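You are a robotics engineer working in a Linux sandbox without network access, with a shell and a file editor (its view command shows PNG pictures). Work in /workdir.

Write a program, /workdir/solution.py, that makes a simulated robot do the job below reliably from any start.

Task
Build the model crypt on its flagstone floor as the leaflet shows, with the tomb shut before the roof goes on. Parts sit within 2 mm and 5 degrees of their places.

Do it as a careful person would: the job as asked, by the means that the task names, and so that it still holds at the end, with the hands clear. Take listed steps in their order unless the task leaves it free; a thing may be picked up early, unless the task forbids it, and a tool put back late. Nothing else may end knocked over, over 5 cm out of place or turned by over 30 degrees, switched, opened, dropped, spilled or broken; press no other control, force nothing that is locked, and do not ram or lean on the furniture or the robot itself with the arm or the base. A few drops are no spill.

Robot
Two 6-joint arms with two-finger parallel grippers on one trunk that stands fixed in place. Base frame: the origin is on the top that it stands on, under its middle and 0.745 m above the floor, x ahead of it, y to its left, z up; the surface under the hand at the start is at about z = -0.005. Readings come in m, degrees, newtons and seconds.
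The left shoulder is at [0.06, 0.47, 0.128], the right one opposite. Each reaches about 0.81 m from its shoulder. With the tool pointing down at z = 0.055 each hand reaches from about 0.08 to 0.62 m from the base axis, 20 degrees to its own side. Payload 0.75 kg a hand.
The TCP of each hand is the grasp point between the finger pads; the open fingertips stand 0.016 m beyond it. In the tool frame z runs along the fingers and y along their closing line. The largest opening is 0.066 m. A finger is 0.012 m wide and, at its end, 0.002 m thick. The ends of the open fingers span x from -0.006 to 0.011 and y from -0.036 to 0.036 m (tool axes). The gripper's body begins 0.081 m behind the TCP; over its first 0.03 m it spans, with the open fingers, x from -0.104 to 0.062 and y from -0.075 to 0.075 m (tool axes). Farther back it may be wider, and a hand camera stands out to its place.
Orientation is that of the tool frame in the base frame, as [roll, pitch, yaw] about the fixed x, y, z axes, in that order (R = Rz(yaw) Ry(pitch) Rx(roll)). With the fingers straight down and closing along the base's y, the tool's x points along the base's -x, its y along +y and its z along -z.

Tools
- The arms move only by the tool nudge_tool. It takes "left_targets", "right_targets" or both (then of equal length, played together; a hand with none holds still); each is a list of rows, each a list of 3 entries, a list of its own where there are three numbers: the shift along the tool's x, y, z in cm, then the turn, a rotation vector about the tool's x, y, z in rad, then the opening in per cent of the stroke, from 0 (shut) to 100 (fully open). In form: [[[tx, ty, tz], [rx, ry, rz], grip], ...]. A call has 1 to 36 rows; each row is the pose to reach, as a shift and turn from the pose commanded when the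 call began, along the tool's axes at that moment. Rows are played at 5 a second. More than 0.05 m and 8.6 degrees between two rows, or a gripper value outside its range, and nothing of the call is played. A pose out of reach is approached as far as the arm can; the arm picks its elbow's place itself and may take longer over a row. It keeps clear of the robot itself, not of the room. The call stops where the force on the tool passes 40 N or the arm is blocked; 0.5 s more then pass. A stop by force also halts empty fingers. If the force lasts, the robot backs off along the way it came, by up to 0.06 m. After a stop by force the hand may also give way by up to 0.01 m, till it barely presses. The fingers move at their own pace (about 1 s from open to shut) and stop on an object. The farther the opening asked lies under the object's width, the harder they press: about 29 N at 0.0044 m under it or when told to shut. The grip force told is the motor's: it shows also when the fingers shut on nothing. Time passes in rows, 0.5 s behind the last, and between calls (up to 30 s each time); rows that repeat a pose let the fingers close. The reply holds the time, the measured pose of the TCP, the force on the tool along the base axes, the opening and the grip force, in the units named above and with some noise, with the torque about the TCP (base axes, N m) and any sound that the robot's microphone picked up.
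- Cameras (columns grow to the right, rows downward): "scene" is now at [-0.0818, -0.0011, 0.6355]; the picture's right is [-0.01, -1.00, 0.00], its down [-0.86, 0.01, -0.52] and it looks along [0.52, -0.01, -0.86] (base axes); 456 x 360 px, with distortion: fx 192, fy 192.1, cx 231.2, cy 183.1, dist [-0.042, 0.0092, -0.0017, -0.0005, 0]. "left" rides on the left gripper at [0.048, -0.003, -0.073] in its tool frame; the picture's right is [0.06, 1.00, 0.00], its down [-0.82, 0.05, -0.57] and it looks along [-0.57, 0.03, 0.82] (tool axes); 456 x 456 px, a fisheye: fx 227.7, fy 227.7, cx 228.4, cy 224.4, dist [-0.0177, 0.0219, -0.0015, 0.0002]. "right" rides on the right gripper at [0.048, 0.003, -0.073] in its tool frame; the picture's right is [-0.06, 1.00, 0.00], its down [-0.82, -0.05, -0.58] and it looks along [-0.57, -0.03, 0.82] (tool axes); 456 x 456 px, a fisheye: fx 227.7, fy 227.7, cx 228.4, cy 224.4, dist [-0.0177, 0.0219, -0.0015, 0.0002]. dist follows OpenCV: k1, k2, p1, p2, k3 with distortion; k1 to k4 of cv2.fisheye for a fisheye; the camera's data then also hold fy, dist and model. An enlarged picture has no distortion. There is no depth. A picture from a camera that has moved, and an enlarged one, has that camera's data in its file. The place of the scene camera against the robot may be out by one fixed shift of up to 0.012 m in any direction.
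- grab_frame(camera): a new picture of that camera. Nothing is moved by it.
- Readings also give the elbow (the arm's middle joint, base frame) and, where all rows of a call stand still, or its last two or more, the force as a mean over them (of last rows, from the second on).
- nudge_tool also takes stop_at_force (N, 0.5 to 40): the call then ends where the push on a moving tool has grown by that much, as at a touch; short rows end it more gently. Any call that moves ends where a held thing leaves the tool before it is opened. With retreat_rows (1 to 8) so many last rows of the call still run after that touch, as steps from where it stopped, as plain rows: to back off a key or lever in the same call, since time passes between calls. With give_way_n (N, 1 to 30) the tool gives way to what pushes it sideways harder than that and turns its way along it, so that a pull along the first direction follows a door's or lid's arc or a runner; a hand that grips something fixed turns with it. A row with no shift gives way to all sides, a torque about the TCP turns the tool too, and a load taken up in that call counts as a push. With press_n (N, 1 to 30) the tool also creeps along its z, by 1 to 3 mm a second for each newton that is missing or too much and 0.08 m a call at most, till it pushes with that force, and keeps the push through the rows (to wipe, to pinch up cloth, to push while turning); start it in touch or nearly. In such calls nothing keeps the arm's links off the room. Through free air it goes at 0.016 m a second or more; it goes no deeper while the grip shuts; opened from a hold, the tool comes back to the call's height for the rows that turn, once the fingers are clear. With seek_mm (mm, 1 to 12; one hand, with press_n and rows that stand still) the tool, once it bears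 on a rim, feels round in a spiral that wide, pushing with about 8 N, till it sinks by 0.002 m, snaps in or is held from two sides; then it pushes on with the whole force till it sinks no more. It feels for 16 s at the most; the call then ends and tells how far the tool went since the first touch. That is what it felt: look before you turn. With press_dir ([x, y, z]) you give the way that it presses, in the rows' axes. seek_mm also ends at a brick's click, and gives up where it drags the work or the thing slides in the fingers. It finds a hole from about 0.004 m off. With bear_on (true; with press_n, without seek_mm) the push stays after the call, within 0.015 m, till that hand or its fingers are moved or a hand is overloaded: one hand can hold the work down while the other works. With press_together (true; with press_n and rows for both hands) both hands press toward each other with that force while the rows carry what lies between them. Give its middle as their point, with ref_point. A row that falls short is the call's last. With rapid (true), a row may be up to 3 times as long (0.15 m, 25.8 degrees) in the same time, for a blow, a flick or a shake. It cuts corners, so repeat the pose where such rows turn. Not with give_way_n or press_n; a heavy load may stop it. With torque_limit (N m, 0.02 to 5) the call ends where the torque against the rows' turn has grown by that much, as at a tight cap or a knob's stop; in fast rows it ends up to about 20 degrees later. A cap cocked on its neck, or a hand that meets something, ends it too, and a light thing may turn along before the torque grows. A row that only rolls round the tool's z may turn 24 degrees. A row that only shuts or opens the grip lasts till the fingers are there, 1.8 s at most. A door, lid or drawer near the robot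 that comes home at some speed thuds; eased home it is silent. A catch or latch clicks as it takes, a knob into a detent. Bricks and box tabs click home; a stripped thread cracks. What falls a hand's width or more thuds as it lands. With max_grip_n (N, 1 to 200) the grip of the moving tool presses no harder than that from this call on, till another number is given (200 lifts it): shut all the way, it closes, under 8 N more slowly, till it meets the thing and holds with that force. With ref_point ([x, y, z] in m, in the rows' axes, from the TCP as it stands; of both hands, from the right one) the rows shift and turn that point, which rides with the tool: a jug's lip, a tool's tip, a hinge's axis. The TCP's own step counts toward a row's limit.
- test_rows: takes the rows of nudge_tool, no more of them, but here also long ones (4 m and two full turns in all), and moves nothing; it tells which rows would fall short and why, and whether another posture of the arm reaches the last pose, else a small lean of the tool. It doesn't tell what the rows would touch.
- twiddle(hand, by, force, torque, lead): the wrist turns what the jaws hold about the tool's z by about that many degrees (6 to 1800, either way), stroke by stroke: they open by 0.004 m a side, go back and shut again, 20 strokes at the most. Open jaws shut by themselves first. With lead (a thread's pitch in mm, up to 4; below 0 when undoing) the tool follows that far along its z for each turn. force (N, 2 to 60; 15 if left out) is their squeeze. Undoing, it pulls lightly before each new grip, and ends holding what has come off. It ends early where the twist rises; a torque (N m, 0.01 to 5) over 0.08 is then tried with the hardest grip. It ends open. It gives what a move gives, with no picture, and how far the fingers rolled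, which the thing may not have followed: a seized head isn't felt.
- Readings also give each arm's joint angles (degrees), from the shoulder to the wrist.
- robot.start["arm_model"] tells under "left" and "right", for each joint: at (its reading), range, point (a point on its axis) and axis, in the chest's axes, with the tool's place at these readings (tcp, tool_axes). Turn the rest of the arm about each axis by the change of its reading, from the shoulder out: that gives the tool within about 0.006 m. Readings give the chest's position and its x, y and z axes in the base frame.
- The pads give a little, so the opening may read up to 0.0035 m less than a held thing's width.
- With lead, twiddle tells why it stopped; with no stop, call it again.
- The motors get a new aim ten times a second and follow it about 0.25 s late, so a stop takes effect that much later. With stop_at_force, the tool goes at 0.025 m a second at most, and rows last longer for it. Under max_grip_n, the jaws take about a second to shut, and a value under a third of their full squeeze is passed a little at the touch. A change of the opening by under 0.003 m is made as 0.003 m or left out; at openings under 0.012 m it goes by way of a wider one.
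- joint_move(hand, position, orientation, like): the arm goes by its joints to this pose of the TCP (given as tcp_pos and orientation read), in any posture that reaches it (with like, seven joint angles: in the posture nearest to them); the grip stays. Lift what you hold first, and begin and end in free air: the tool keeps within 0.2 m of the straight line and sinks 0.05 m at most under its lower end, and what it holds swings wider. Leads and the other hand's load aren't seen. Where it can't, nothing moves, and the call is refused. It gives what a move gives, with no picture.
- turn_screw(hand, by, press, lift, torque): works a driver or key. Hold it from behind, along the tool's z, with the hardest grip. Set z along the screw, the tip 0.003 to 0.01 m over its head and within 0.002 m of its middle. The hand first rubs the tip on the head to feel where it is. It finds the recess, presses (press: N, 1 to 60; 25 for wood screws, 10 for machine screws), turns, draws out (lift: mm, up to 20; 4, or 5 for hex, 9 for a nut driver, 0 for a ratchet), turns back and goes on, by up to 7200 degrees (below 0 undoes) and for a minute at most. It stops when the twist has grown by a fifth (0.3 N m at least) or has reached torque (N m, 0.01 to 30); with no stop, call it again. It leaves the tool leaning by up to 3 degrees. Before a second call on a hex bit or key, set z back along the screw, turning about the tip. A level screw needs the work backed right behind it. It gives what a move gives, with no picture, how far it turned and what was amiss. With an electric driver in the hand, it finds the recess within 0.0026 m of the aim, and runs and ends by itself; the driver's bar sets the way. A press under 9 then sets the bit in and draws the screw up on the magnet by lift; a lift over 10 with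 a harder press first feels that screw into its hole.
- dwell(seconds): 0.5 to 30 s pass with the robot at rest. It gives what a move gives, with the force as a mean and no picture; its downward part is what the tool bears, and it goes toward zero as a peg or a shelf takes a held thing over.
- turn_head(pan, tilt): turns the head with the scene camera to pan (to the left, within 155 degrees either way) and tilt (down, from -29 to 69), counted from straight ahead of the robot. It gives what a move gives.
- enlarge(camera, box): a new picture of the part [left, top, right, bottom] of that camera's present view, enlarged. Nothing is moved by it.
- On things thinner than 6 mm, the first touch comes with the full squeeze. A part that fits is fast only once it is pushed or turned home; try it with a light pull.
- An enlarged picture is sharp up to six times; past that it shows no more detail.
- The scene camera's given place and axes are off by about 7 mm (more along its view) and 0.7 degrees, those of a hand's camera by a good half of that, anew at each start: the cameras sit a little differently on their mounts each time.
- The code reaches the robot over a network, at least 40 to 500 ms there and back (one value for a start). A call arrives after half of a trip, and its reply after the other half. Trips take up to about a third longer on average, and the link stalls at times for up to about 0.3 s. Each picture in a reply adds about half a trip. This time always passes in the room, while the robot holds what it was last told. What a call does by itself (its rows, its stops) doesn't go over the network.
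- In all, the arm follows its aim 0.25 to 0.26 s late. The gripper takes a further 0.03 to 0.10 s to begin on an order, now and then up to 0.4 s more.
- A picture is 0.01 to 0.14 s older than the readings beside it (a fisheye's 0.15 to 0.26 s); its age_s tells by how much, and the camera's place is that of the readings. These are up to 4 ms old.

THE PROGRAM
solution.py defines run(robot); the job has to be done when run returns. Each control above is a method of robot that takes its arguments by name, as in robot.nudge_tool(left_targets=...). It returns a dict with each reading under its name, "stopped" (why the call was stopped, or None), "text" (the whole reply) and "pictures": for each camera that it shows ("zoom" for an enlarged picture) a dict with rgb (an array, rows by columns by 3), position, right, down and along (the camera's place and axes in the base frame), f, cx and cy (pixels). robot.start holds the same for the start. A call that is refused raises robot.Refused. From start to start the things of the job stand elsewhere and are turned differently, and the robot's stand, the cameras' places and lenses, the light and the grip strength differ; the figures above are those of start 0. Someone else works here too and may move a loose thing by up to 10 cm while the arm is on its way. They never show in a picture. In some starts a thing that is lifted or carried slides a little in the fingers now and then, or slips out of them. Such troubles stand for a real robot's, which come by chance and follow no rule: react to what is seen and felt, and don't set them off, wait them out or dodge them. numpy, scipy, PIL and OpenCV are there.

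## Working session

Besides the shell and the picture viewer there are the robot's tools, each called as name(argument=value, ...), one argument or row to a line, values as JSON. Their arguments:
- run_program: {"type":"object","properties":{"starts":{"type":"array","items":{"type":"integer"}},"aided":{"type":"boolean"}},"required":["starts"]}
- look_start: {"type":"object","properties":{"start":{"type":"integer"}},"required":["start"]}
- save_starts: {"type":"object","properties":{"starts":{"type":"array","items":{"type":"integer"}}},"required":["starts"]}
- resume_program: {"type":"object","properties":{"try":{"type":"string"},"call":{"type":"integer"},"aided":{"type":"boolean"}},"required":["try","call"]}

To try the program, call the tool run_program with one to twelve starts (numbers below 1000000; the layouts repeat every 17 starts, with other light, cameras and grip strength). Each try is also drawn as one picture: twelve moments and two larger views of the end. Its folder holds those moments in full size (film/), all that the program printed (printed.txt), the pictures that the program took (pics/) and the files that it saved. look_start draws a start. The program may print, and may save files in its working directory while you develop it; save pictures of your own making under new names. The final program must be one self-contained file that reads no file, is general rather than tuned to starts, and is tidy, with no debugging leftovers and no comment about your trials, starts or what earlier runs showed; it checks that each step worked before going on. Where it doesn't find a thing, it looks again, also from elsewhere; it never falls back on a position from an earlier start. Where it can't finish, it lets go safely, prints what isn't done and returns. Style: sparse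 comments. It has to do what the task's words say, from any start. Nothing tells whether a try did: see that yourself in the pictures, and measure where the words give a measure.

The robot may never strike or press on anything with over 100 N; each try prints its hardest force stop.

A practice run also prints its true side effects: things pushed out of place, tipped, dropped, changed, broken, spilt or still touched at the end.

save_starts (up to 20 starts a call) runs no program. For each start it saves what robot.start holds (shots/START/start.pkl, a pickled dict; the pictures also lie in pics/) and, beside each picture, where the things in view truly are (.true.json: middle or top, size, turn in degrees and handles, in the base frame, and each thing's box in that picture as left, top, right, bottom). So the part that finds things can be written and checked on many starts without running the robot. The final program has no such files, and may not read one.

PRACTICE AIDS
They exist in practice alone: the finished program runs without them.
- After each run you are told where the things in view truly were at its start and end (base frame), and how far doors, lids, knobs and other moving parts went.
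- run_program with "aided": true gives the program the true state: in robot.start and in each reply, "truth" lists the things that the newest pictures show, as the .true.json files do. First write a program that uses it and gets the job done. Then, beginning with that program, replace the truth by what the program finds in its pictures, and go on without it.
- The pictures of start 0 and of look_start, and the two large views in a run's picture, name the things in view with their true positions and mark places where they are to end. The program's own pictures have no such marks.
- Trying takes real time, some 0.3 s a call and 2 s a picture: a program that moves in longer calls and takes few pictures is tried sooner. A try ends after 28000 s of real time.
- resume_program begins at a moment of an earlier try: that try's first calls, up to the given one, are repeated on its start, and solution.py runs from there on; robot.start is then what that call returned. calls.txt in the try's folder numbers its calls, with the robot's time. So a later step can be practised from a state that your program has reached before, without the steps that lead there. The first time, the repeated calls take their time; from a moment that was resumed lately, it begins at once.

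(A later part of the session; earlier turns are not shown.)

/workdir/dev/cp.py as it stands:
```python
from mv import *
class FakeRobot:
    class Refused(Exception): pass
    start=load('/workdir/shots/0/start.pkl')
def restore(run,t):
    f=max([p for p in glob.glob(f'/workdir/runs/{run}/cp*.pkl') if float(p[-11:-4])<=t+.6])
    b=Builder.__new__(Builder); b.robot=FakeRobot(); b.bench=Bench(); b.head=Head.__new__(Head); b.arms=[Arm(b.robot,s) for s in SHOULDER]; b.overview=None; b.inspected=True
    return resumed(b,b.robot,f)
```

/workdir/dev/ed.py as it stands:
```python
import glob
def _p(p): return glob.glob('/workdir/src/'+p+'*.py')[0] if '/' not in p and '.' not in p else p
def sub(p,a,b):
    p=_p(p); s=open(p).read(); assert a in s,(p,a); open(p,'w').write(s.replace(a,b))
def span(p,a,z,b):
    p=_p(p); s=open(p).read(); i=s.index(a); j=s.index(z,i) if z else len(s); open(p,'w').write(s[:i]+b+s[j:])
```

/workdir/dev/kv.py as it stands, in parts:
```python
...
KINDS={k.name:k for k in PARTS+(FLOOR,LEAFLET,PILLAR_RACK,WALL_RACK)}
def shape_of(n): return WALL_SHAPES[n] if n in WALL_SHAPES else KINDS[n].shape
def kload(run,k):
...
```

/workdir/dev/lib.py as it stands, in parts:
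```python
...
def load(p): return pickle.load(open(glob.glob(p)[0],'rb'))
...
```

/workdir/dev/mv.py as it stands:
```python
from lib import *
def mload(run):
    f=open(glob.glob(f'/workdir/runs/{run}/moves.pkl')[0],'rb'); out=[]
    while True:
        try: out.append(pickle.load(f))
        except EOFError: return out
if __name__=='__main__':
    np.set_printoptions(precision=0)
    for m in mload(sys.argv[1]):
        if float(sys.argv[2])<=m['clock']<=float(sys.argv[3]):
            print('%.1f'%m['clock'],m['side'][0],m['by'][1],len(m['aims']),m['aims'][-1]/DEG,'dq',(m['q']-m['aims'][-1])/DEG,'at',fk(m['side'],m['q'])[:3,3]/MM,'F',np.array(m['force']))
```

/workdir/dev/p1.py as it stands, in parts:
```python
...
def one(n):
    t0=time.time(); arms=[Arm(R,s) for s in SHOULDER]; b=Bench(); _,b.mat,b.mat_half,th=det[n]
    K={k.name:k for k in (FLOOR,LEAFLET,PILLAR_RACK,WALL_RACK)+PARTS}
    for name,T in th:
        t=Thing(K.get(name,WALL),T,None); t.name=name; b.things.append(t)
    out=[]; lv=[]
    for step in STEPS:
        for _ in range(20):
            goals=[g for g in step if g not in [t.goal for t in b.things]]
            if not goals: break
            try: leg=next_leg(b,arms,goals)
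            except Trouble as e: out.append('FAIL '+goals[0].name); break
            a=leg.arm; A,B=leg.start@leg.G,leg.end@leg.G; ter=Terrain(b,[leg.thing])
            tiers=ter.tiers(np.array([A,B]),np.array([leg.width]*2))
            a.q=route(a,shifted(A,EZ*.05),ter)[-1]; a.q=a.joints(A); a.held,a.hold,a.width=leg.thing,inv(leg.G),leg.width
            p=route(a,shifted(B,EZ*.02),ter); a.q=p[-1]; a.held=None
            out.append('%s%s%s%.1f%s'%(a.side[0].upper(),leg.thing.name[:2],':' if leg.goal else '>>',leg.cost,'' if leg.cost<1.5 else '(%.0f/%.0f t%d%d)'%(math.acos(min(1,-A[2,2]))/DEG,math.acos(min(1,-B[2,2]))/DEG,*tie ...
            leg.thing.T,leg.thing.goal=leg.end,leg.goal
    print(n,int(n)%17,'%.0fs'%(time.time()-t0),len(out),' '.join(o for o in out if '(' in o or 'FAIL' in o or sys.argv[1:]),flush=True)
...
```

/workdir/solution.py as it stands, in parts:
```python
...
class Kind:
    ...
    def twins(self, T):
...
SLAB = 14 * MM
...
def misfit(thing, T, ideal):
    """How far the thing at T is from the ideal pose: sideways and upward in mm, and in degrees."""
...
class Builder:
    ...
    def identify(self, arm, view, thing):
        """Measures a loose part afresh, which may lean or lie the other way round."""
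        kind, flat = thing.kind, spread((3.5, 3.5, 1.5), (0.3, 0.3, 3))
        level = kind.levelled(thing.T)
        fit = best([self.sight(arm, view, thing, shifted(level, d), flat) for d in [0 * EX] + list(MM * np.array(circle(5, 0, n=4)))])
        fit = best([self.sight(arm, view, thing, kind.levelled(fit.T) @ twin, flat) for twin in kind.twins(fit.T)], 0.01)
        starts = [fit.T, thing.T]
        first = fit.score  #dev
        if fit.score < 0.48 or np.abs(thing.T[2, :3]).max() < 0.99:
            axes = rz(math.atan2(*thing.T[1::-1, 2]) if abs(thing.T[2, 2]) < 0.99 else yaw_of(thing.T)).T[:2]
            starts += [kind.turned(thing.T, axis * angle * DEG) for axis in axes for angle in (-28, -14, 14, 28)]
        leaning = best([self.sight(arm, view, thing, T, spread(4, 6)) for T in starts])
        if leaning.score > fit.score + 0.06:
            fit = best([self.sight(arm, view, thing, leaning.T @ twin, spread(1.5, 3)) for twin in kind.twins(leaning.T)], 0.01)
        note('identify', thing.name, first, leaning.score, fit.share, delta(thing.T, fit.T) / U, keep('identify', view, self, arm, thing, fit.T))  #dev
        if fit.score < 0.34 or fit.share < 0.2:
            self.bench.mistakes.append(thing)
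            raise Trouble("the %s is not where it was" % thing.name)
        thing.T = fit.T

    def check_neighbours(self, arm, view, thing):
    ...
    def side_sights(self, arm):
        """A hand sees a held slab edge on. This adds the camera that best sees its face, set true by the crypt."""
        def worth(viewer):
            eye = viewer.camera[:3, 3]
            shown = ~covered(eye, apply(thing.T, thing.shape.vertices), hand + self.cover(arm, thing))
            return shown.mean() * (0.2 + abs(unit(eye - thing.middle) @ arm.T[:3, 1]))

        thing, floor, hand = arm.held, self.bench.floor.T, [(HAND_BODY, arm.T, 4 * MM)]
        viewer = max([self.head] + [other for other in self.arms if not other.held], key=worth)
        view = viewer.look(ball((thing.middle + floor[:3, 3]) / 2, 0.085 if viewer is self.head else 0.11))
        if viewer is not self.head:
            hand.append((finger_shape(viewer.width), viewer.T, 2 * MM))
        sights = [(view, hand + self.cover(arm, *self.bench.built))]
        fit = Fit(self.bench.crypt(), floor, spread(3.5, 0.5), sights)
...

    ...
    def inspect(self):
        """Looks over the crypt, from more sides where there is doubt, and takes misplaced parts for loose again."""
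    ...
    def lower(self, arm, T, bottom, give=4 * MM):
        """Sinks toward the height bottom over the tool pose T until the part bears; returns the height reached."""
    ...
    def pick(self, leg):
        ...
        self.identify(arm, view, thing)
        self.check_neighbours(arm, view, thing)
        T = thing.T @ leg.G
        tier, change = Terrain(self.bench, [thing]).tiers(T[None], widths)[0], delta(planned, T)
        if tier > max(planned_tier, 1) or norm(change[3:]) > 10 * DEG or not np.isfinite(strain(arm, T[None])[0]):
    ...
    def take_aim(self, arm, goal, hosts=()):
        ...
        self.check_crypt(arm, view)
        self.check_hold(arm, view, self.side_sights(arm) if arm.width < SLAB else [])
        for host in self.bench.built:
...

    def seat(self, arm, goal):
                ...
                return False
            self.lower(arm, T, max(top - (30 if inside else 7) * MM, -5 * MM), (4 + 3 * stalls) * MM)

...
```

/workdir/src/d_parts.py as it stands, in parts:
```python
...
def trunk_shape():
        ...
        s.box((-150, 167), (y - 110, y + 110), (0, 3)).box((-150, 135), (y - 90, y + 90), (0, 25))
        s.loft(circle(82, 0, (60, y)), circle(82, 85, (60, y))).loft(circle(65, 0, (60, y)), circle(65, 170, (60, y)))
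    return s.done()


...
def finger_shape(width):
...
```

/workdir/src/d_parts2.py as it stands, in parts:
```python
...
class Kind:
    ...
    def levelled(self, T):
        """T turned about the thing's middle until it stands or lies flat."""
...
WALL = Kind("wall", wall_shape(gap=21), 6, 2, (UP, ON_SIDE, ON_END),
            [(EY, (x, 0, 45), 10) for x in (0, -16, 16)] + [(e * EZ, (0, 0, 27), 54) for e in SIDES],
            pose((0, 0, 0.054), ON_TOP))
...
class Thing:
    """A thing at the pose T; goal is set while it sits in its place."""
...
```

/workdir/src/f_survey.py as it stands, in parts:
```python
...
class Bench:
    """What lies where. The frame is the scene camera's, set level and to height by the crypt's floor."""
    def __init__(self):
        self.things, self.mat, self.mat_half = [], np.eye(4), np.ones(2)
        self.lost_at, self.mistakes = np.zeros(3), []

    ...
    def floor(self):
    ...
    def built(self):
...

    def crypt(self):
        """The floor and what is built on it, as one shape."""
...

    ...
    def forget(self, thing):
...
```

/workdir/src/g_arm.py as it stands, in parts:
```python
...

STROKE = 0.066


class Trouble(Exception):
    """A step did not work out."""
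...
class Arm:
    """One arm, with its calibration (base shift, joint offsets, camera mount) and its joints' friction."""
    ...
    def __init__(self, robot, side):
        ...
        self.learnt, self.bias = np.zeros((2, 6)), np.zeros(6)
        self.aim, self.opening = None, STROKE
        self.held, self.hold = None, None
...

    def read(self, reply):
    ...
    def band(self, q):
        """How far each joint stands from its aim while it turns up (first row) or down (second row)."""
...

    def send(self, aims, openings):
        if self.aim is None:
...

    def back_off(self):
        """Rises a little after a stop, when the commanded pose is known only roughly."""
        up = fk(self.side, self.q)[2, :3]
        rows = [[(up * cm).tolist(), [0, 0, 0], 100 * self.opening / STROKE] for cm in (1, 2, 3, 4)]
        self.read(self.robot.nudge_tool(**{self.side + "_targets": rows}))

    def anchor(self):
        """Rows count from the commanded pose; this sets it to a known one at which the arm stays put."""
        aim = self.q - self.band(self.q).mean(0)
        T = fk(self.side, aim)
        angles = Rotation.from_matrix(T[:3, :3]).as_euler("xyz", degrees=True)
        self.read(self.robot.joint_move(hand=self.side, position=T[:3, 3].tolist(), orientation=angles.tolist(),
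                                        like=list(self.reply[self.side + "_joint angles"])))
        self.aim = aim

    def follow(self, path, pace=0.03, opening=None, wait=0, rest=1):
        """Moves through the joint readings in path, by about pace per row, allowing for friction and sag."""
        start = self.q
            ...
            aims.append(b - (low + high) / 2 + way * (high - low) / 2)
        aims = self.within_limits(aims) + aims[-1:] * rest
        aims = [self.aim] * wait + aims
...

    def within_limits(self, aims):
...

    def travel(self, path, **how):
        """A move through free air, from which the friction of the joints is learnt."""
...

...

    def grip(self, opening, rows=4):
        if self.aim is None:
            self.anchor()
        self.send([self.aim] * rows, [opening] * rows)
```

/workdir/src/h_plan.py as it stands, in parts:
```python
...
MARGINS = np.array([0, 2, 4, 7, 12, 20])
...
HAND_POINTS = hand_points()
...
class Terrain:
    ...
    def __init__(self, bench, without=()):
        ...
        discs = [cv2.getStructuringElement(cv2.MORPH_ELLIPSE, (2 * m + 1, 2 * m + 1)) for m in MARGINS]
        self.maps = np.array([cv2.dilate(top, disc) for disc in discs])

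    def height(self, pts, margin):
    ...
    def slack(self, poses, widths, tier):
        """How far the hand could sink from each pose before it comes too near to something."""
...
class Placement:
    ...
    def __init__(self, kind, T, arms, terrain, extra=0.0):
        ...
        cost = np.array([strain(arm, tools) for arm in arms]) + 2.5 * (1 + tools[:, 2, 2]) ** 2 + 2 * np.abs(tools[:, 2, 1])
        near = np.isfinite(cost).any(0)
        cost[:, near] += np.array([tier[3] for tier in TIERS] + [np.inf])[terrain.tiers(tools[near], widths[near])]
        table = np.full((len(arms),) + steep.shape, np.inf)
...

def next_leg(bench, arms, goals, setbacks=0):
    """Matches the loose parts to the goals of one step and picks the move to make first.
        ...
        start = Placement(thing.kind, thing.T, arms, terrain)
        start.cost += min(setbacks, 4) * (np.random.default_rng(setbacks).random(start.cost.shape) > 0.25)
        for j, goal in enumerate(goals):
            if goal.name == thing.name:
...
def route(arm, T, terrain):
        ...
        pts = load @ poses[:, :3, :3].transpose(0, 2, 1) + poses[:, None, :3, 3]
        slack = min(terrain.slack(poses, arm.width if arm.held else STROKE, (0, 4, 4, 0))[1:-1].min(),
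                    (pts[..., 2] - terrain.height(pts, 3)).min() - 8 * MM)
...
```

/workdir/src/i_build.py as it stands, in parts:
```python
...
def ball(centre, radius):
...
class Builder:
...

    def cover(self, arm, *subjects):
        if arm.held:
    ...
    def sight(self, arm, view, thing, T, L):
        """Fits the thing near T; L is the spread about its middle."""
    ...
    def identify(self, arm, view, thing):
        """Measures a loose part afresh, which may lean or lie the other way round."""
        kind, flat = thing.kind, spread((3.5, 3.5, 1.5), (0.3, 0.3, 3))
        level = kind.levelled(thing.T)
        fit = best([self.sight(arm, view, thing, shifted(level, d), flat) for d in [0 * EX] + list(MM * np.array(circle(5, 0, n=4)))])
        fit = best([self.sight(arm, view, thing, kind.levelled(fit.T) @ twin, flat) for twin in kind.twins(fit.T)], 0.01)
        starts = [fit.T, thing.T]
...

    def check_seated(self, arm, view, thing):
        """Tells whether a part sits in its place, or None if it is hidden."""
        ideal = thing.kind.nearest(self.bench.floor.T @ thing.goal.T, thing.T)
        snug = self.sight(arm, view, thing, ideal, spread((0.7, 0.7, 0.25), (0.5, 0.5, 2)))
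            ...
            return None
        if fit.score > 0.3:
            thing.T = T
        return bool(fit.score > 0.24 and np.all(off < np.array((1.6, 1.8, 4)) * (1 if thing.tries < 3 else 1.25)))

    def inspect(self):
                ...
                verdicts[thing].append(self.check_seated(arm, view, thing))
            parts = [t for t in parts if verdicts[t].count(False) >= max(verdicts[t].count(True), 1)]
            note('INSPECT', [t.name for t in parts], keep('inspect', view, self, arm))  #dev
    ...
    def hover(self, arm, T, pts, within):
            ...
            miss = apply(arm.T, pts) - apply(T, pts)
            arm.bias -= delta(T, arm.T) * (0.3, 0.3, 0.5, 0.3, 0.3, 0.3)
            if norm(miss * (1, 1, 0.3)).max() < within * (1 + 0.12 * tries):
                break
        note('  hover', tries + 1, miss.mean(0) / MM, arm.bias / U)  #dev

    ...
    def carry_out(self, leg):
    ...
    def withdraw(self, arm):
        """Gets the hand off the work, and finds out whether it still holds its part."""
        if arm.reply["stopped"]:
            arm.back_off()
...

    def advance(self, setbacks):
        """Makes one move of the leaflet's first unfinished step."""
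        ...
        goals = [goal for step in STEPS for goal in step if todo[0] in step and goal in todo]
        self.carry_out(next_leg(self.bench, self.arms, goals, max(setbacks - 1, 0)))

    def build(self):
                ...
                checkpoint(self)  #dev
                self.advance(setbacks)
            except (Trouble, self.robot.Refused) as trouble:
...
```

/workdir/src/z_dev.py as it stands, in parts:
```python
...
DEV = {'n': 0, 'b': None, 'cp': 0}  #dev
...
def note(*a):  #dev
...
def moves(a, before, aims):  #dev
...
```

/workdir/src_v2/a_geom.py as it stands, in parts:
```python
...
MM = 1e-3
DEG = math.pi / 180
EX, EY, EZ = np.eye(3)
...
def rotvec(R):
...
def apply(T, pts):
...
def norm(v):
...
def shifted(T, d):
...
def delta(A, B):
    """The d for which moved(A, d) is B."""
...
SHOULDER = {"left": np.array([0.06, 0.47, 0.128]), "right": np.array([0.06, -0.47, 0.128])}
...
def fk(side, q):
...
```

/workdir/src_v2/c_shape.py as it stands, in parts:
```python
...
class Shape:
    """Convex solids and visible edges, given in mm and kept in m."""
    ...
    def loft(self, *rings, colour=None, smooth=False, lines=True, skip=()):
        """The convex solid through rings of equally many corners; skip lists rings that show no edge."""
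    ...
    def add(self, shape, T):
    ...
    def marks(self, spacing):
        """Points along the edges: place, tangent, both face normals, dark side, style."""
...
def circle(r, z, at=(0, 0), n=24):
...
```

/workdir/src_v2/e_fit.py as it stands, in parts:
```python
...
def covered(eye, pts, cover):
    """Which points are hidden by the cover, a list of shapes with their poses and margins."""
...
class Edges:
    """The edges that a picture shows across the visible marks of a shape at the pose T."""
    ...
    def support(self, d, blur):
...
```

```bash
cd /workdir/dev && cat > e1.py <<'E'
from ed import *
sub('/workdir/src/d_parts.py',"s.loft(circle(82, 0, (60, y)), circle(82, 85, (60, y))).loft(circle(65, 0, (60, y)), circle(65, 170, (60, y)))",
"for radius, height in ((100, 100), (80, 170)):\n            s.loft(circle(radius, 0, (60, y)), circle(radius, height, (60, y)))")
span('g',"    def send(self","    def back_off",'''    def send(self, aims, opening):
        for i in range(0, len(aims), 36):
            start, self.aim = self.commanded(), None
            steps = [inv(fk(self.side, start)) @ fk(self.side, a) for a in aims[i:i + 36]]
            before = (self.q, start)  #dev
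            self.nudge([(S[:3, 3], rotvec(S[:3, :3])) for S in steps], opening)
            moves(self, before, aims[i:i + 36])  #dev
            if self.halt:
                raise Trouble("the arm stopped: " + self.halt)
            self.aim = aims[i + len(steps) - 1]

    def nudge(self, steps, opening):
        grip = float(np.clip(100 * opening / STROKE, 0, 100))
        rows = [[(shift * 100).tolist(), turn.tolist(), grip] for shift, turn in steps]
        self.read(self.robot.nudge_tool(**{self.side + "_targets": rows}))
        self.opening = opening
        self.halt = self.reply["stopped"] or "out of reach" * ("out of reach" in self.reply["text"])

''')
span('g',"    def back_off","    def follow",'''    def back_off(self):
        """Rises a little after a halt, when the commanded pose is known only roughly."""
        up = fk(self.side, self.q)[2, :3]
        self.nudge([(up * k * 0.01, 0 * up) for k in (1, 2, 3, 4)], self.opening)

    def commanded(self):
        """The joints' aim, from which rows count. If it isn't known, one is set at which the arm stays put."""
        if self.aim is None:
            aim = self.q - self.band(self.q).mean(0)
            T = fk(self.side, aim)
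            angles = Rotation.from_matrix(T[:3, :3]).as_euler("xyz", degrees=True)
            self.read(self.robot.joint_move(hand=self.side, position=T[:3, 3].tolist(), orientation=angles.tolist(),
                                            like=list(self.reply[self.side + "_joint angles"])))
            self.aim = aim
        return self.aim

''')
sub('g',"self.aim, self.opening = None, STROKE",'self.aim, self.opening, self.halt = None, STROKE, ""')
span('g',"        aims = self.within_limits(aims)","    def travel",'''        aims = [self.commanded()] * wait + aims + aims[-1:] * rest
        self.send(self.in_short_steps(aims), self.opening if opening is None else opening)
        return way * (np.abs(qs[-1] - qs[max(len(qs) - 4, 0)]) > 0.25 * DEG)

    def in_short_steps(self, aims):
        done, todo = [self.commanded()], aims[::-1]
        while todo:
            d = delta(fk(self.side, done[-1]), fk(self.side, todo[-1]))
            if norm(d[:3]) > 0.046 or norm(d[3:]) > 8 * DEG:
                todo.append((done[-1] + todo[-1]) / 2)
            else:
                done.append(todo.pop())
        return done[1:]

''')
span('g',"    def grip(self",None,'''    def grip(self, opening, rows=4):
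        self.send([self.commanded()] * rows, opening)
''')
sub('i','if arm.reply["stopped"]:','if arm.halt:')
# route
span('h',"        slack = min(terrain.slack(poses, arm.width if",None,'''        risk = 0
        for margin, weight in ((5, 1), (3, 10)):
            room = np.minimum(terrain.slack(poses, arm.width if arm.held else STROKE, (0, margin, margin, 0)),
                              (pts[..., 2] - terrain.height(pts, margin)).min(1) - MARGINS[margin] * MM)
            risk += weight * np.clip(-room, 0, 0.02).sum()
        tried.append((risk + 0.001 * len(tried), up + list(across[1:-1]) + down))
        if not risk:
            return tried[-1][1]
    note('route is tight', 1e3 * min(x[0] for x in tried), int(np.argmin([x[0] for x in tried])))  #dev
    return min(tried, key=lambda x: x[0])[1]
''')
# taboo
sub('h',"        self.maps = np.array([cv2.dilate(top, disc) for disc in discs])","        self.maps, self.failures = np.array([cv2.dilate(top, disc) for disc in discs]), bench.failures")
sub('h',"        near = np.isfinite(cost).any(0)\n",'''        for failure in terrain.failures:
            cost += 0.6 * (norm(tools[:, :3, 3] - failure[:3, 3]) < 0.03) * (norm(norm(tools - failure)) < 0.55)
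        near = np.isfinite(cost).any(0)
''')
span('h',"def next_leg(","    parts = [t for",'''def next_leg(bench, arms, goals):
    """Matches the loose parts to the goals of one step and picks the move to make first."""
''')
sub('h',"        start.cost += min(setbacks, 4) * (np.random.default_rng(setbacks).random(start.cost.shape) > 0.25)\n","")
sub('f',"self.lost_at, self.mistakes = np.zeros(3), []","self.lost_at, self.mistakes, self.failures = np.zeros(3), [], []")
sub('i',"    def advance(self, setbacks):","    def advance(self):")
sub('i',"self.advance(setbacks)","self.advance()")
sub('i',"        self.carry_out(next_leg(self.bench, self.arms, goals, max(setbacks - 1, 0)))\n",'''        leg = next_leg(self.bench, self.arms, goals)
        try:
            self.carry_out(leg)
        except Trouble:
            self.bench.failures.append((leg.end if leg.arm.held else leg.start) @ leg.G)
            raise
''')
sub('i','''            arm.bias -= delta(T, arm.T) * (0.3, 0.3, 0.5, 0.3, 0.3, 0.3)
''','''            arm.bias -= delta(T, arm.T) * (0.3, 0.3, 0.5, 0.3, 0.3, 0.3)
            if norm(arm.bias[:3]) > 9 * MM:
                raise Trouble("something is in the hand's way")
''')
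E
python3 e1.py; sed -i 's/Thing(K.get(name,WALL),T,None)/Thing(K.get(name,WALL),T)/' p1.py; grep -h hover /workdir/runs/0{18,19,20}*/printed.txt | python3 -c "
import sys,re,numpy as np
v=np.array([[float(x) for x in re.findall(r'\[(.*?)\]',l)[1].split()] for l in sys.stdin]); n=np.sort(np.linalg.norm(v[:,:3],axis=1)); print(len(n),n[-12:])"; timeout 550 python3 p1.py
```

```text
228 [ 2.44335834  2.49198716  2.56709953  2.68886593  2.71477439  2.77308492
  3.24499615  3.39558537  3.64005494  3.74966665  3.92173431 61.48406298]
102 0 6s 20 Lba:1.7(30/30 t01) Ldo:2.2(42/40 t00)
    route is tight 49.0 29
103 1 6s 20 Lpi:1.7(31/60 t10)
105 3 6s 20 
104 2 8s 21 Lpi>>7.2(41/40 t10) Lwi:1.6(31/30 t10) Rpl:2.0(33/30 t10)
106 4 6s 20 Lpi:1.7(42/50 t00) Lpi:1.7(21/70 t00) Rba:1.8(50/50 t01)
    route is tight 28.642942992876076 8
107 5 8s 21 Rbr>>5.1(38/40 t00)
    route is tight 92.75598100280438 52
108 6 7s 20 Rpi:2.5(21/70 t10)
109 7 8s 20 Lpi:2.3(32/60 t00) Lpi:3.3(22/70 t10)
111 9 6s 20 Rba:1.8(30/30 t00)
    route is tight 55.00000000000001 35
110 8 11s 22 Lpi>>6.7(28/30 t10) Rwi>>2.6(10/10 t00) Rba:1.6(40/40 t01)
113 11 7s 20 
    route is tight 81.20466050487971 58
112 10 11s 22 Lpi>>6.3(11/10 t20) Rpi>>3.6(3/0 t00) Rdo:2.6(32/30 t00)
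114 12 11s 23 Lpi>>3.3(2/0 t00) Rpl:1.8(29/30 t01) Rwi>>3.4(13/10 t00) Rro:2.8(50/50 t10) Rba>>3.1(1/0 t00)
115 13 14s 23 Lpi>>5.1(5/0 t10) Rpi>>3.7(12/10 t00) Lpl>>2.6(1/0 t00) Lba>>2.6(10/10 t00) FAIL battlement FAIL brazier
    route is tight 23.0 3
116 14 11s 23 Lpi>>3.6(33/30 t00) Rpi:2.3(31/60 t10) Lpi>>3.2(8/10 t00) Lpi:1.6(31/60 t00) Lwi:2.4(39/40 t00) Rba>>3.2(20/20 t00)
118 16 6s 20 
    route is tight 49.6858609884717 42
117 15 11s 22 Lpl>>2.6(10/10 t00) Lba>>2.6(10/10 t00) FAIL battlement FAIL brazier
30 13 15s 24 Lpi>>6.5(8/10 t20) Rpi>>3.7(12/10 t00) Lpl>>2.8(14/10 t00) Lba>>2.6(10/10 t00)
```

```bash
cd /workdir/dev && cat > e1.py <<'E'
from ed import *
sub('/workdir/src/d_parts.py',"((100, 100), (80, 170))","((82, 85), (65, 170))")
E
python3 e1.py; cat > t5.py <<'E'
from cp import *
import re
out=load('/workdir/runs/022_start114/o.pkl')
Q=np.array([q for q,r in out]); P=np.array([fk('left',q) for q in Q]); hit=np.array(['body' in r for q,r in out]); ok=np.array(['every' in r for q,r in out])
H=HAND_POINTS[:,:3]+EY*HAND_POINTS[:,3:4]*.033
pts=H@P[:,:3,:3].transpose(0,2,1)+P[:,None,:3,3]-SHOULDER['left']*(1,1,0)
r=norm(pts[...,:2]); z=pts[...,2]
best=[]
for h in np.arange(.0,.2,.01):
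  for r0 in (0,.03,.06,.08):
    d=np.hypot(np.maximum(r-r0,0),np.maximum(z-h,0)).min(1)+r0
    ths=np.arange(.06,.16,.002); err=[((d>t)&hit).sum()*2+((d<=t)&ok).sum() for t in ths]
    t=ths[np.argmin(err)]; best.append((min(err),h,r0,t,((d>t)&hit).sum(),d[hit].max(),d[ok].min()))
for x in sorted(best)[:5]: print(np.round(x,3))
det=load('det.pkl')
for n in det:
    for name,T in det[n][3]:
        d=math.hypot(T[0,3]-.06,abs(T[1,3])-.47)
        if d<.17 and int(n)>100: print(n,name,(T[:3,3]/MM).round(),round(d/MM))
E
timeout 300 python3 t5.py 2>&1 | sed 's/  */ /g'
```

```text
[14. 0.05 0.08 0.12 2. 0.34 0.1 ]
[14. 0.06 0.08 0.11 4. 0.34 0.09]
[16. 0.04 0.06 0.12 4. 0.35 0.1 ]
[16. 0.05 0.06 0.11 3. 0.34 0.1 ]
[17. 0.01 0. 0.12 3. 0.35 0.11]
102 well [100. 323. -5.] 153
103 well [198. 400. 4.] 155
105 well [157. 350. -5.] 155
107 brazier [ 175. -387. 7.] 142
109 well [ 73. 336. -5.] 135
110 well [184. 454. 4.] 125
113 well [ 54. 303. -5.] 167
```

```bash
cd /workdir/dev && cat > e1.py <<'E'
from ed import *
sub('/workdir/src/d_parts.py',"((82, 85), (65, 170))","((100, 95), (80, 170))")
sub('h','''        for failure in terrain.failures:
            cost += 0.6 * (norm(tools[:, :3, 3] - failure[:3, 3]) < 0.03) * (norm(norm(tools - failure)) < 0.55)
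''','''        for failed, weight in terrain.failures:
            cost += weight * np.maximum(1 - norm(norm((tools - failed) * (1, 1, 1, 15))), 0)
''')
sub('i',"self.bench.failures.append((leg.end if leg.arm.held else leg.start) @ leg.G)",
 'self.bench.failures.append(((leg.end if leg.arm.held else leg.start) @ leg.G, 4 if leg.arm.halt == SHORT else 0.7))')
sub('g','"out of reach" * ("out of reach" in self.reply["text"])','SHORT * (SHORT in self.reply["text"])')
sub('g','STROKE = 0.066\n','STROKE = 0.066\nSHORT = "out of reach"\n')
E
python3 e1.py; python3 -c "
import pickle,collections
d=pickle.load(open('det.pkl','rb'))
for n in ('115','117'): print(collections.Counter(x[0] for x in d[n][3]))"; timeout 500 python3 p1.py 110 109 107
```

```text
Counter({'pillar': 6, 'plain wall': 2, 'window wall': 2, 'wall rack': 2, 'floor': 1, 'leaflet': 1, 'roof': 1, 'pillar rack': 1, 'door wall': 1, 'barred wall': 1, 'well': 1, 'lid': 1, 'battlement': 1, 'tomb': 1})
Counter({'pillar': 6, 'window wall': 2, 'plain wall': 2, 'wall rack': 2, 'floor': 1, 'leaflet': 1, 'pillar rack': 1, 'roof': 1, 'door wall': 1, 'barred wall': 1, 'well': 1, 'brazier': 1, 'lid': 1, 'tomb': 1, 'battlement': 1})
109 7 9s 20 Lto:0.3 Lwe:0.2 Lli:0.9 Lpi:0.0 Rpi:0.1 Lpi:1.4 Rpi:0.0 Lpi:2.3(32/60 t00) Lpi:3.3(22/70 t10) Rpl:0.2 Rwi:0.3 Lwi:0.8 Lpl:0.1 Lba:0.2 Rdo:0.2 Rro:0.1 Rba:1.0 Rba:1.1 Rbr:0.0 Rbr:1.2
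    route is tight 55.00000000000001 35
110 8 12s 22 Lto:0.1 Lwe:0.2 Lli:0.2 Lpi:0.0 Lpi:0.0 Lpi:0.0 Lpi>>6.7(28/30 t10) Rpi:0.8 Lpi:0.8 Lpi:0.0 Lpl:0.2 Lwi:0.2 Rpl:0.3 Rwi>>2.6(10/10 t00) Lwi:0.1 Lba:0.1 Rdo:0.1 Rro:1.0 Rba:1.6(40/40 t01) Rba:1.2 Rbr:0.0 Rbr:0.0
    route is tight 28.0 8
107 5 9s 21 Lto:0.1 Lwe:0.3 Lli:0.5 Lpi:0.1 Lpi:0.1 Rpi:0.1 Lpi:0.8 Rpi:0.0 Lpi:0.1 Lpl:0.8 Rwi:0.8 Lwi:0.1 Rpl:0.2 Lba:0.1 Rdo:0.1 Rro:0.7 Rba:1.4 Rba:1.1 Rbr:0.0 Rbr>>5.1(38/40 t00) Lbr:0.7
```

```bash
cd /workdir/dev && grep -n "k5[0-4]\|k7[5-9]\|k11[2-4]" /workdir/runs/020_start112/printed.txt | cut -c1-140
```

```text
190:522   hold 0.38 [23.5 24.8 29.2] 0.91 [-3.2 1.7 -27.5 -1.6 -50.4 -1.5] k50
193:536 survey k51 {} [('window wall', 0.44)]
194:550   hold 0.24 [14.1 14.7 18.0] 0.78 [9.3 0.2 42.5 0.4 63.8 0.1] k52
205:563 INSPECT [] k53
207:568 identify pillar 0.23 0.25 1.00 [-3.7 0.4 1.9 2.1 -0.3 -2.2] k54
277:718   hold 0.58 [57.6 57.7 57.7] 1.00 [-0.0 0.2 0.3 -0.1 0.1 0.4] k75
294:736 INSPECT ['pillar'] k76
297:739 INSPECT ['pillar'] k77
300:750 INSPECT ['pillar'] k78
303:761 identify pillar 0.23 0.31 1.00 [-24.1 -0.2 12.5 5.0 35.4 -1.9] k79
417:1015 INSPECT [] k112
419:1030 identify pillar 0.27 0.33 1.00 [-6.7 7.2 11.2 -23.3 0.5 -0.4] k113
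423:1041 survey k114 {} [('window wall', 0.44)]
```

```bash
cd /workdir/dev && cat > t5.py <<'E'
from kv import *
def bench_of(d):
    b=Bench()
    for n,T,sub,pl in d['things']:
        t=Thing(KINDS.get(n,WALL),T); t.name,t.shape,t.goal=n,shape_of(n),pl or None; b.things.append(t)
    return b
def through(b,t,v,fing):
    b.things.remove(t); shape=b.crypt(); cover=b.cover(*b.built)+fing; b.things.append(t)
    e=Edges(v,shape,b.floor.T,3,cover,10**6)
    w=e.weight*covered(v.T[:3,3],apply(b.floor.T,e.marks[:,:3]),[(t.shape,t.T,-2*MM)])
    h=e.support(np.zeros(6),1.0).max(1)
    return w@h/(w.sum()+10),w.sum(),e.weight@h/e.weight.sum()
res=[]
for run in ['018_start102','019_start105','020_start112','020_start116']:
    for f in sorted(glob.glob(f'/workdir/runs/{run}/k*.pkl')):
        k=int(f[-7:-4]); d=pickle.load(open(f,'rb'))
        if d['tag'] not in('inspect','seated'): continue
        d=kload(run,k); b=bench_of(d)
        subj=[t for t,x in zip(b.things,d['things']) if x[2]] or b.built[1:]
        for t in subj:
            res.append((*through(b,t,d['v'],[(finger_shape(d['width']),d['tool'],.7*MM)]),run[-3:],k,t.name))
res.sort(reverse=True)
for r in res[:16]: print('%.2f %.0f %.2f'%r[:3],*r[3:])
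print(len(res),np.percentile([r[0] for r in res],[10,50,90]))
print([('%.2f %.0f'%r[:2],r[4]) for r in res if r[3]=='112' and r[4] in(53,76,77,78) and r[5]=='pillar'])
E
timeout 500 python3 t5.py
```

```text
0.67 61 0.56 112 78 pillar
0.56 52 0.59 112 53 pillar
0.56 77 0.56 112 77 pillar
0.55 52 0.56 112 76 pillar
0.23 167 0.55 116 137 door wall
0.23 61 0.48 102 97 plain wall
0.22 143 0.52 105 143 window wall
0.21 52 0.50 102 120 plain wall
0.21 47 0.51 102 120 pillar
0.21 38 0.56 102 119 plain wall
0.20 151 0.52 112 203 door wall
0.20 23 0.54 102 118 pillar
0.20 60 0.49 102 97 pillar
0.20 152 0.51 112 181 window wall
0.19 72 0.51 112 181 pillar
0.19 172 0.52 116 111 door wall
383 [0.   0.06 0.15]
[('0.67 61', 78), ('0.56 52', 53), ('0.56 77', 77), ('0.55 52', 76), ('0.19 96', 77), ('0.12 72', 76), ('0.09 86', 77), ('0.09 54', 78), ('0.08 47', 53), ('0.08 33', 78), ('0.08 46', 78), ('0.08 82', 78), ('0.07 27', 77), ('0.07 71', 53), ('0.06 44', 78), ('0.06 70', 76), ('0.06 41', 53), ('0.05 48', 76), ('0.05 46', 76), ('0.04 64', 77), ('0.04 54', 53), ('0.04 26', 76), ('0.03 13', 77)]
```

```bash
cd /workdir/dev && cat > e1.py <<'E'
from ed import *
span('f',"    def crypt(self)","    def cover(",'''    def crypt(self, without=None):
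        """The floor and what is built on it, as one shape."""
        shape = Shape()
        for thing in self.built:
            if thing is not without:
                shape.add(thing.shape, inv(self.floor.T) @ thing.T)
        return shape.done()

''')
sub('i','''    def check_seated(self, arm, view, thing):
        """Tells whether a part sits in its place, or None if it is hidden."""
''','''    def check_present(self, arm, view, thing):
        """A part is gone if the edges show that it should hide."""
        floor = self.bench.floor.T
        edges = Edges(view, self.bench.crypt(thing), floor, 3, self.cover(arm, *self.bench.built), 10000)
        hidden = edges.weight * covered(view.T[:3, 3], apply(floor, edges.marks[:, :3]), [(thing.shape, thing.T, -2 * MM)])
        if hidden @ edges.support(np.zeros(6), 1.0).max(1) > 0.38 * (hidden.sum() + 10):
            self.bench.forget(thing)
            self.inspected = False
            raise Trouble("the %s is gone from its place" % thing.name)

    def check_seated(self, arm, view, thing):
        """Tells whether a part sits in its place, or None if it is hidden."""
''')
sub('i','''        if fit.score > 0.3:
            thing.T = T
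        return bool''','''        if fit.score < 0.4:
            self.check_present(arm, view, thing)
        if fit.score > 0.3:
            thing.T = T
        return bool''')
span('i',"        level = kind.levelled(thing.T)\n","        fit = best([self.sight(arm, view, thing, kind.levelled(fit.T) @ twin",'''        for shifts in (np.array(circle(5, 0, n=4) + [0 * EX]), ball(0, 10)):
            fit = best([self.sight(arm, view, thing, shifted(kind.levelled(thing.T), d * MM), flat) for d in shifts])
            if fit.score > 0.48:
                break
''')
E
python3 e1.py; cat > t6.py <<'E'
from cp import *
from kv import *
import lib
lib.keep=lambda *a: ''
def builder_of(run,k):
    d=kload(run,k); b=Builder.__new__(Builder); b.bench=Bench(); b.robot=FakeRobot(); b.arms=[Arm(b.robot,s) for s in SHOULDER]; lib.DEV['b']=b
    b.bench.mat,b.bench.mat_half=d['mat']; s=None
    for n,T,sub,pl in d['things']:
        t=Thing(KINDS.get(n,WALL),T); t.name,t.shape,t.goal=n,shape_of(n),pl or None; b.bench.things.append(t)
        if sub: s=t
    class A: held=None; T=d['tool']; width=d['width']
    return b,A,d['v'],s,d
if __name__=='__main__':
  for run in sys.argv[1:]:
    for l in open(f'/workdir/runs/{run}/printed.txt'):
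        if ' identify ' in l and float(l.split('[')[0].split()[-3])<.5:
            print('OLD',l.strip()); b,A,v,s,d=builder_of(run,int(l.split()[-1][1:])); t0=time.time()
            try: b.identify(A,v,s)
            except Trouble as e: print(e)
E
timeout 500 python3 t6.py 020_start112 020_start114 020_start115 020_start116 019_start104 019_start105
```

```text
OLD 232 identify pillar 0.48 0.48 1.00 [-0.8 -0.5 0.8 0.1 0.1 -0.0] k19
0 identify pillar 0.48 0.48 1.00 [-0.8 -0.5 0.8 0.1 0.1 -0.0] 
OLD 503 identify pillar 0.32 0.53 1.00 [-4.4 7.3 -7.9 -1.2 -0.5 0.5] k48
0 identify pillar 0.52 0.53 1.00 [-4.6 7.3 -7.9 -1.2 -0.2 0.3] 
OLD 568 identify pillar 0.23 0.25 1.00 [-3.7 0.4 1.9 2.1 -0.3 -2.2] k54
0 identify pillar 0.25 0.25 1.00 [-3.3 0.2 -6.0 2.2 -0.2 -1.9] 
the pillar is not where it was
OLD 761 identify pillar 0.23 0.31 1.00 [-24.1 -0.2 12.5 5.0 35.4 -1.9] k79
0 identify pillar 0.22 0.31 1.00 [-24.1 -0.2 12.5 5.0 35.4 -1.9] 
the pillar is not where it was
OLD 1030 identify pillar 0.27 0.33 1.00 [-6.7 7.2 11.2 -23.3 0.5 -0.4] k113
0 identify pillar 0.49 0.49 1.00 [-7.0 8.3 -9.7 -0.4 0.1 -0.8] 
OLD 1279 identify window wall 0.48 0.65 1.00 [2.1 -1.4 -0.6 0.1 -2.9 0.3] k133
0 identify window wall 0.48 0.65 1.00 [2.1 -1.4 -0.6 0.1 -2.9 0.3] 
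OLD 322 identify pillar 0.48 0.48 0.95 [0.2 1.7 0.7 0.2 -0.1 0.1] k26
0 identify pillar 0.48 0.48 0.95 [0.2 1.7 0.7 0.2 -0.1 0.1] 
OLD 243 identify pillar 0.48 0.48 1.00 [-2.9 -1.5 -0.3 0.1 -0.5 -0.1] k15
0 identify pillar 0.48 0.48 1.00 [-2.9 -1.5 -0.3 0.1 -0.5 -0.1] 
OLD 285 identify pillar 0.34 0.65 1.00 [9.3 4.6 -18.6 4.6 -28.6 -6.4] k21
0 identify pillar 0.39 0.65 1.00 [9.3 4.6 -18.6 4.6 -28.6 -6.4] 
OLD 370 identify pillar 0.48 0.48 1.00 [-0.8 0.5 -2.5 0.0 -0.1 0.2] k28
0 identify pillar 0.48 0.48 1.00 [-0.8 0.5 -2.5 0.0 -0.1 0.2] 
OLD 439 identify pillar 0.48 0.49 0.99 [-2.4 -1.3 0.6 -0.3 0.1 -0.2] k38
0 identify pillar 0.48 0.49 0.99 [-2.4 -1.3 0.6 -0.3 0.1 -0.2] 
OLD 476 identify pillar 0.39 0.62 1.00 [0.4 2.0 1.9 0.1 0.7 0.1] k44
0 identify pillar 0.39 0.62 1.00 [0.4 2.0 1.9 0.1 0.7 0.1] 
OLD 299 identify pillar 0.38 0.60 0.96 [-48.3 -2.0 -22.8 -62.7 -2.5 162.1] k29
0 identify pillar 0.39 0.60 0.96 [-48.3 -2.0 -22.8 -62.7 -2.5 162.1] 
OLD 305 identify pillar 0.48 0.49 1.00 [-0.3 -2.9 1.8 0.0 0.5 -0.6] k30
0 identify pillar 0.48 0.49 1.00 [-0.3 -2.9 1.8 0.0 0.5 -0.6] 
OLD 403 identify pillar 0.35 0.65 0.95 [-0.1 0.8 0.5 -2.4 0.1 -1.5] k44
0 identify pillar 0.35 0.65 0.95 [-0.1 0.8 0.5 -2.4 0.1 -1.5] 
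OLD 353 identify pillar 0.49 0.49 1.00 [-0.4 -0.1 0.5 -0.2 0.2 -0.4] k29
0 identify pillar 0.49 0.49 1.00 [-0.6 -0.4 1.3 -0.2 0.2 -0.4] 
OLD 427 identify pillar 0.21 0.22 1.00 [12.9 -2.2 -6.9 -38.1 -2.7 -1.3] k38
0 identify pillar 0.21 0.22 1.00 [12.2 -2.7 -15.4 -38.1 -2.8 -1.4] 
the pillar is not where it was
OLD 292 identify pillar 0.44 0.55 0.93 [-0.6 0.3 -0.1 0.3 0.0 0.9] k31
0 identify pillar 0.45 0.46 0.93 [-0.7 0.3 0.7 0.3 -0.0 1.0] 
OLD 330 identify pillar 0.49 0.49 1.00 [0.4 -3.0 0.1 -0.6 0.3 0.1] k38
0 identify pillar 0.49 0.49 1.00 [0.3 -2.8 0.8 -0.7 0.3 0.1] 
```

```bash
cd /workdir/dev && cat > e1.py <<'E'
from ed import *
span('i',"        for shifts in (np.array(circle(5","        first = fit.score",'''        fits, starts = [], [thing.T]
        for shifts in (np.array(circle(5, 0, n=4) + [0 * EX]), ball(0, 10)):
            fits += [self.sight(arm, view, thing, shifted(kind.levelled(thing.T), d * MM), flat) for d in shifts]
            level = kind.levelled(best(fits).T)
            fit = best([self.sight(arm, view, thing, level @ twin, flat) for twin in kind.twins(level)], 0.01)
            starts.append(fit.T)
            if fit.score > 0.47:
                break
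''')
sub('i',"self.side_sights(arm) if arm.width < SLAB else [])","self.side_sights(arm))")
sub('i','"""A hand sees a held slab edge on. This adds the camera that best sees its face, set true by the crypt."""','"""The held part as another camera sees it across the fingers\' pads, set true by the crypt."""')
sub('i',"        self.check_neighbours(arm, view, thing)\n        T = thing.T @ leg.G\n",'''        if leg.goal and not thing.tries and np.all(misfit(thing, thing.T, leg.end) < (3, 3, 5)):
            thing.goal, thing.tries = leg.goal, 1
            self.inspect()
            return False
        self.check_neighbours(arm, view, thing)
        T = thing.T @ leg.G
''')
sub('i',"            self.lower(arm, T, max(top - (30 if inside else 7)",'''            arm.bias[:2] -= bool(stalls) * np.clip(delta(T, arm.T)[:2], -MM, MM)
            self.lower(arm, T, max(top - (30 if inside else 7)''')
E
python3 e1.py; timeout 300 python3 t6.py 019_start104 020_start112 | grep -v OLD; cd ..; cat src/*.py > solution.py
```

```text
0 identify pillar 0.49 0.49 1.00 [-0.6 -0.4 1.3 -0.2 0.2 -0.4] 
0 identify pillar 0.21 0.22 1.00 [12.2 -2.7 -15.4 -38.1 -2.8 -1.4] 
the pillar is not where it was
0 identify pillar 0.48 0.48 1.00 [-0.8 -0.5 0.8 0.1 0.1 -0.0] 
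0 identify pillar 0.52 0.53 1.00 [-4.6 7.3 -7.9 -1.2 -0.2 0.3] 
0 identify pillar 0.25 0.25 1.00 [-3.3 0.2 -6.0 2.2 -0.2 -1.9] 
the pillar is not where it was
0 identify pillar 0.22 0.31 1.00 [-24.1 -0.2 12.5 5.0 35.4 -1.9] 
the pillar is not where it was
0 identify pillar 0.49 0.49 1.00 [-7.0 8.3 -9.7 -0.4 0.1 -0.8] 
0 identify window wall 0.48 0.65 1.00 [2.1 -1.4 -0.6 0.1 -2.9 0.3] 
```

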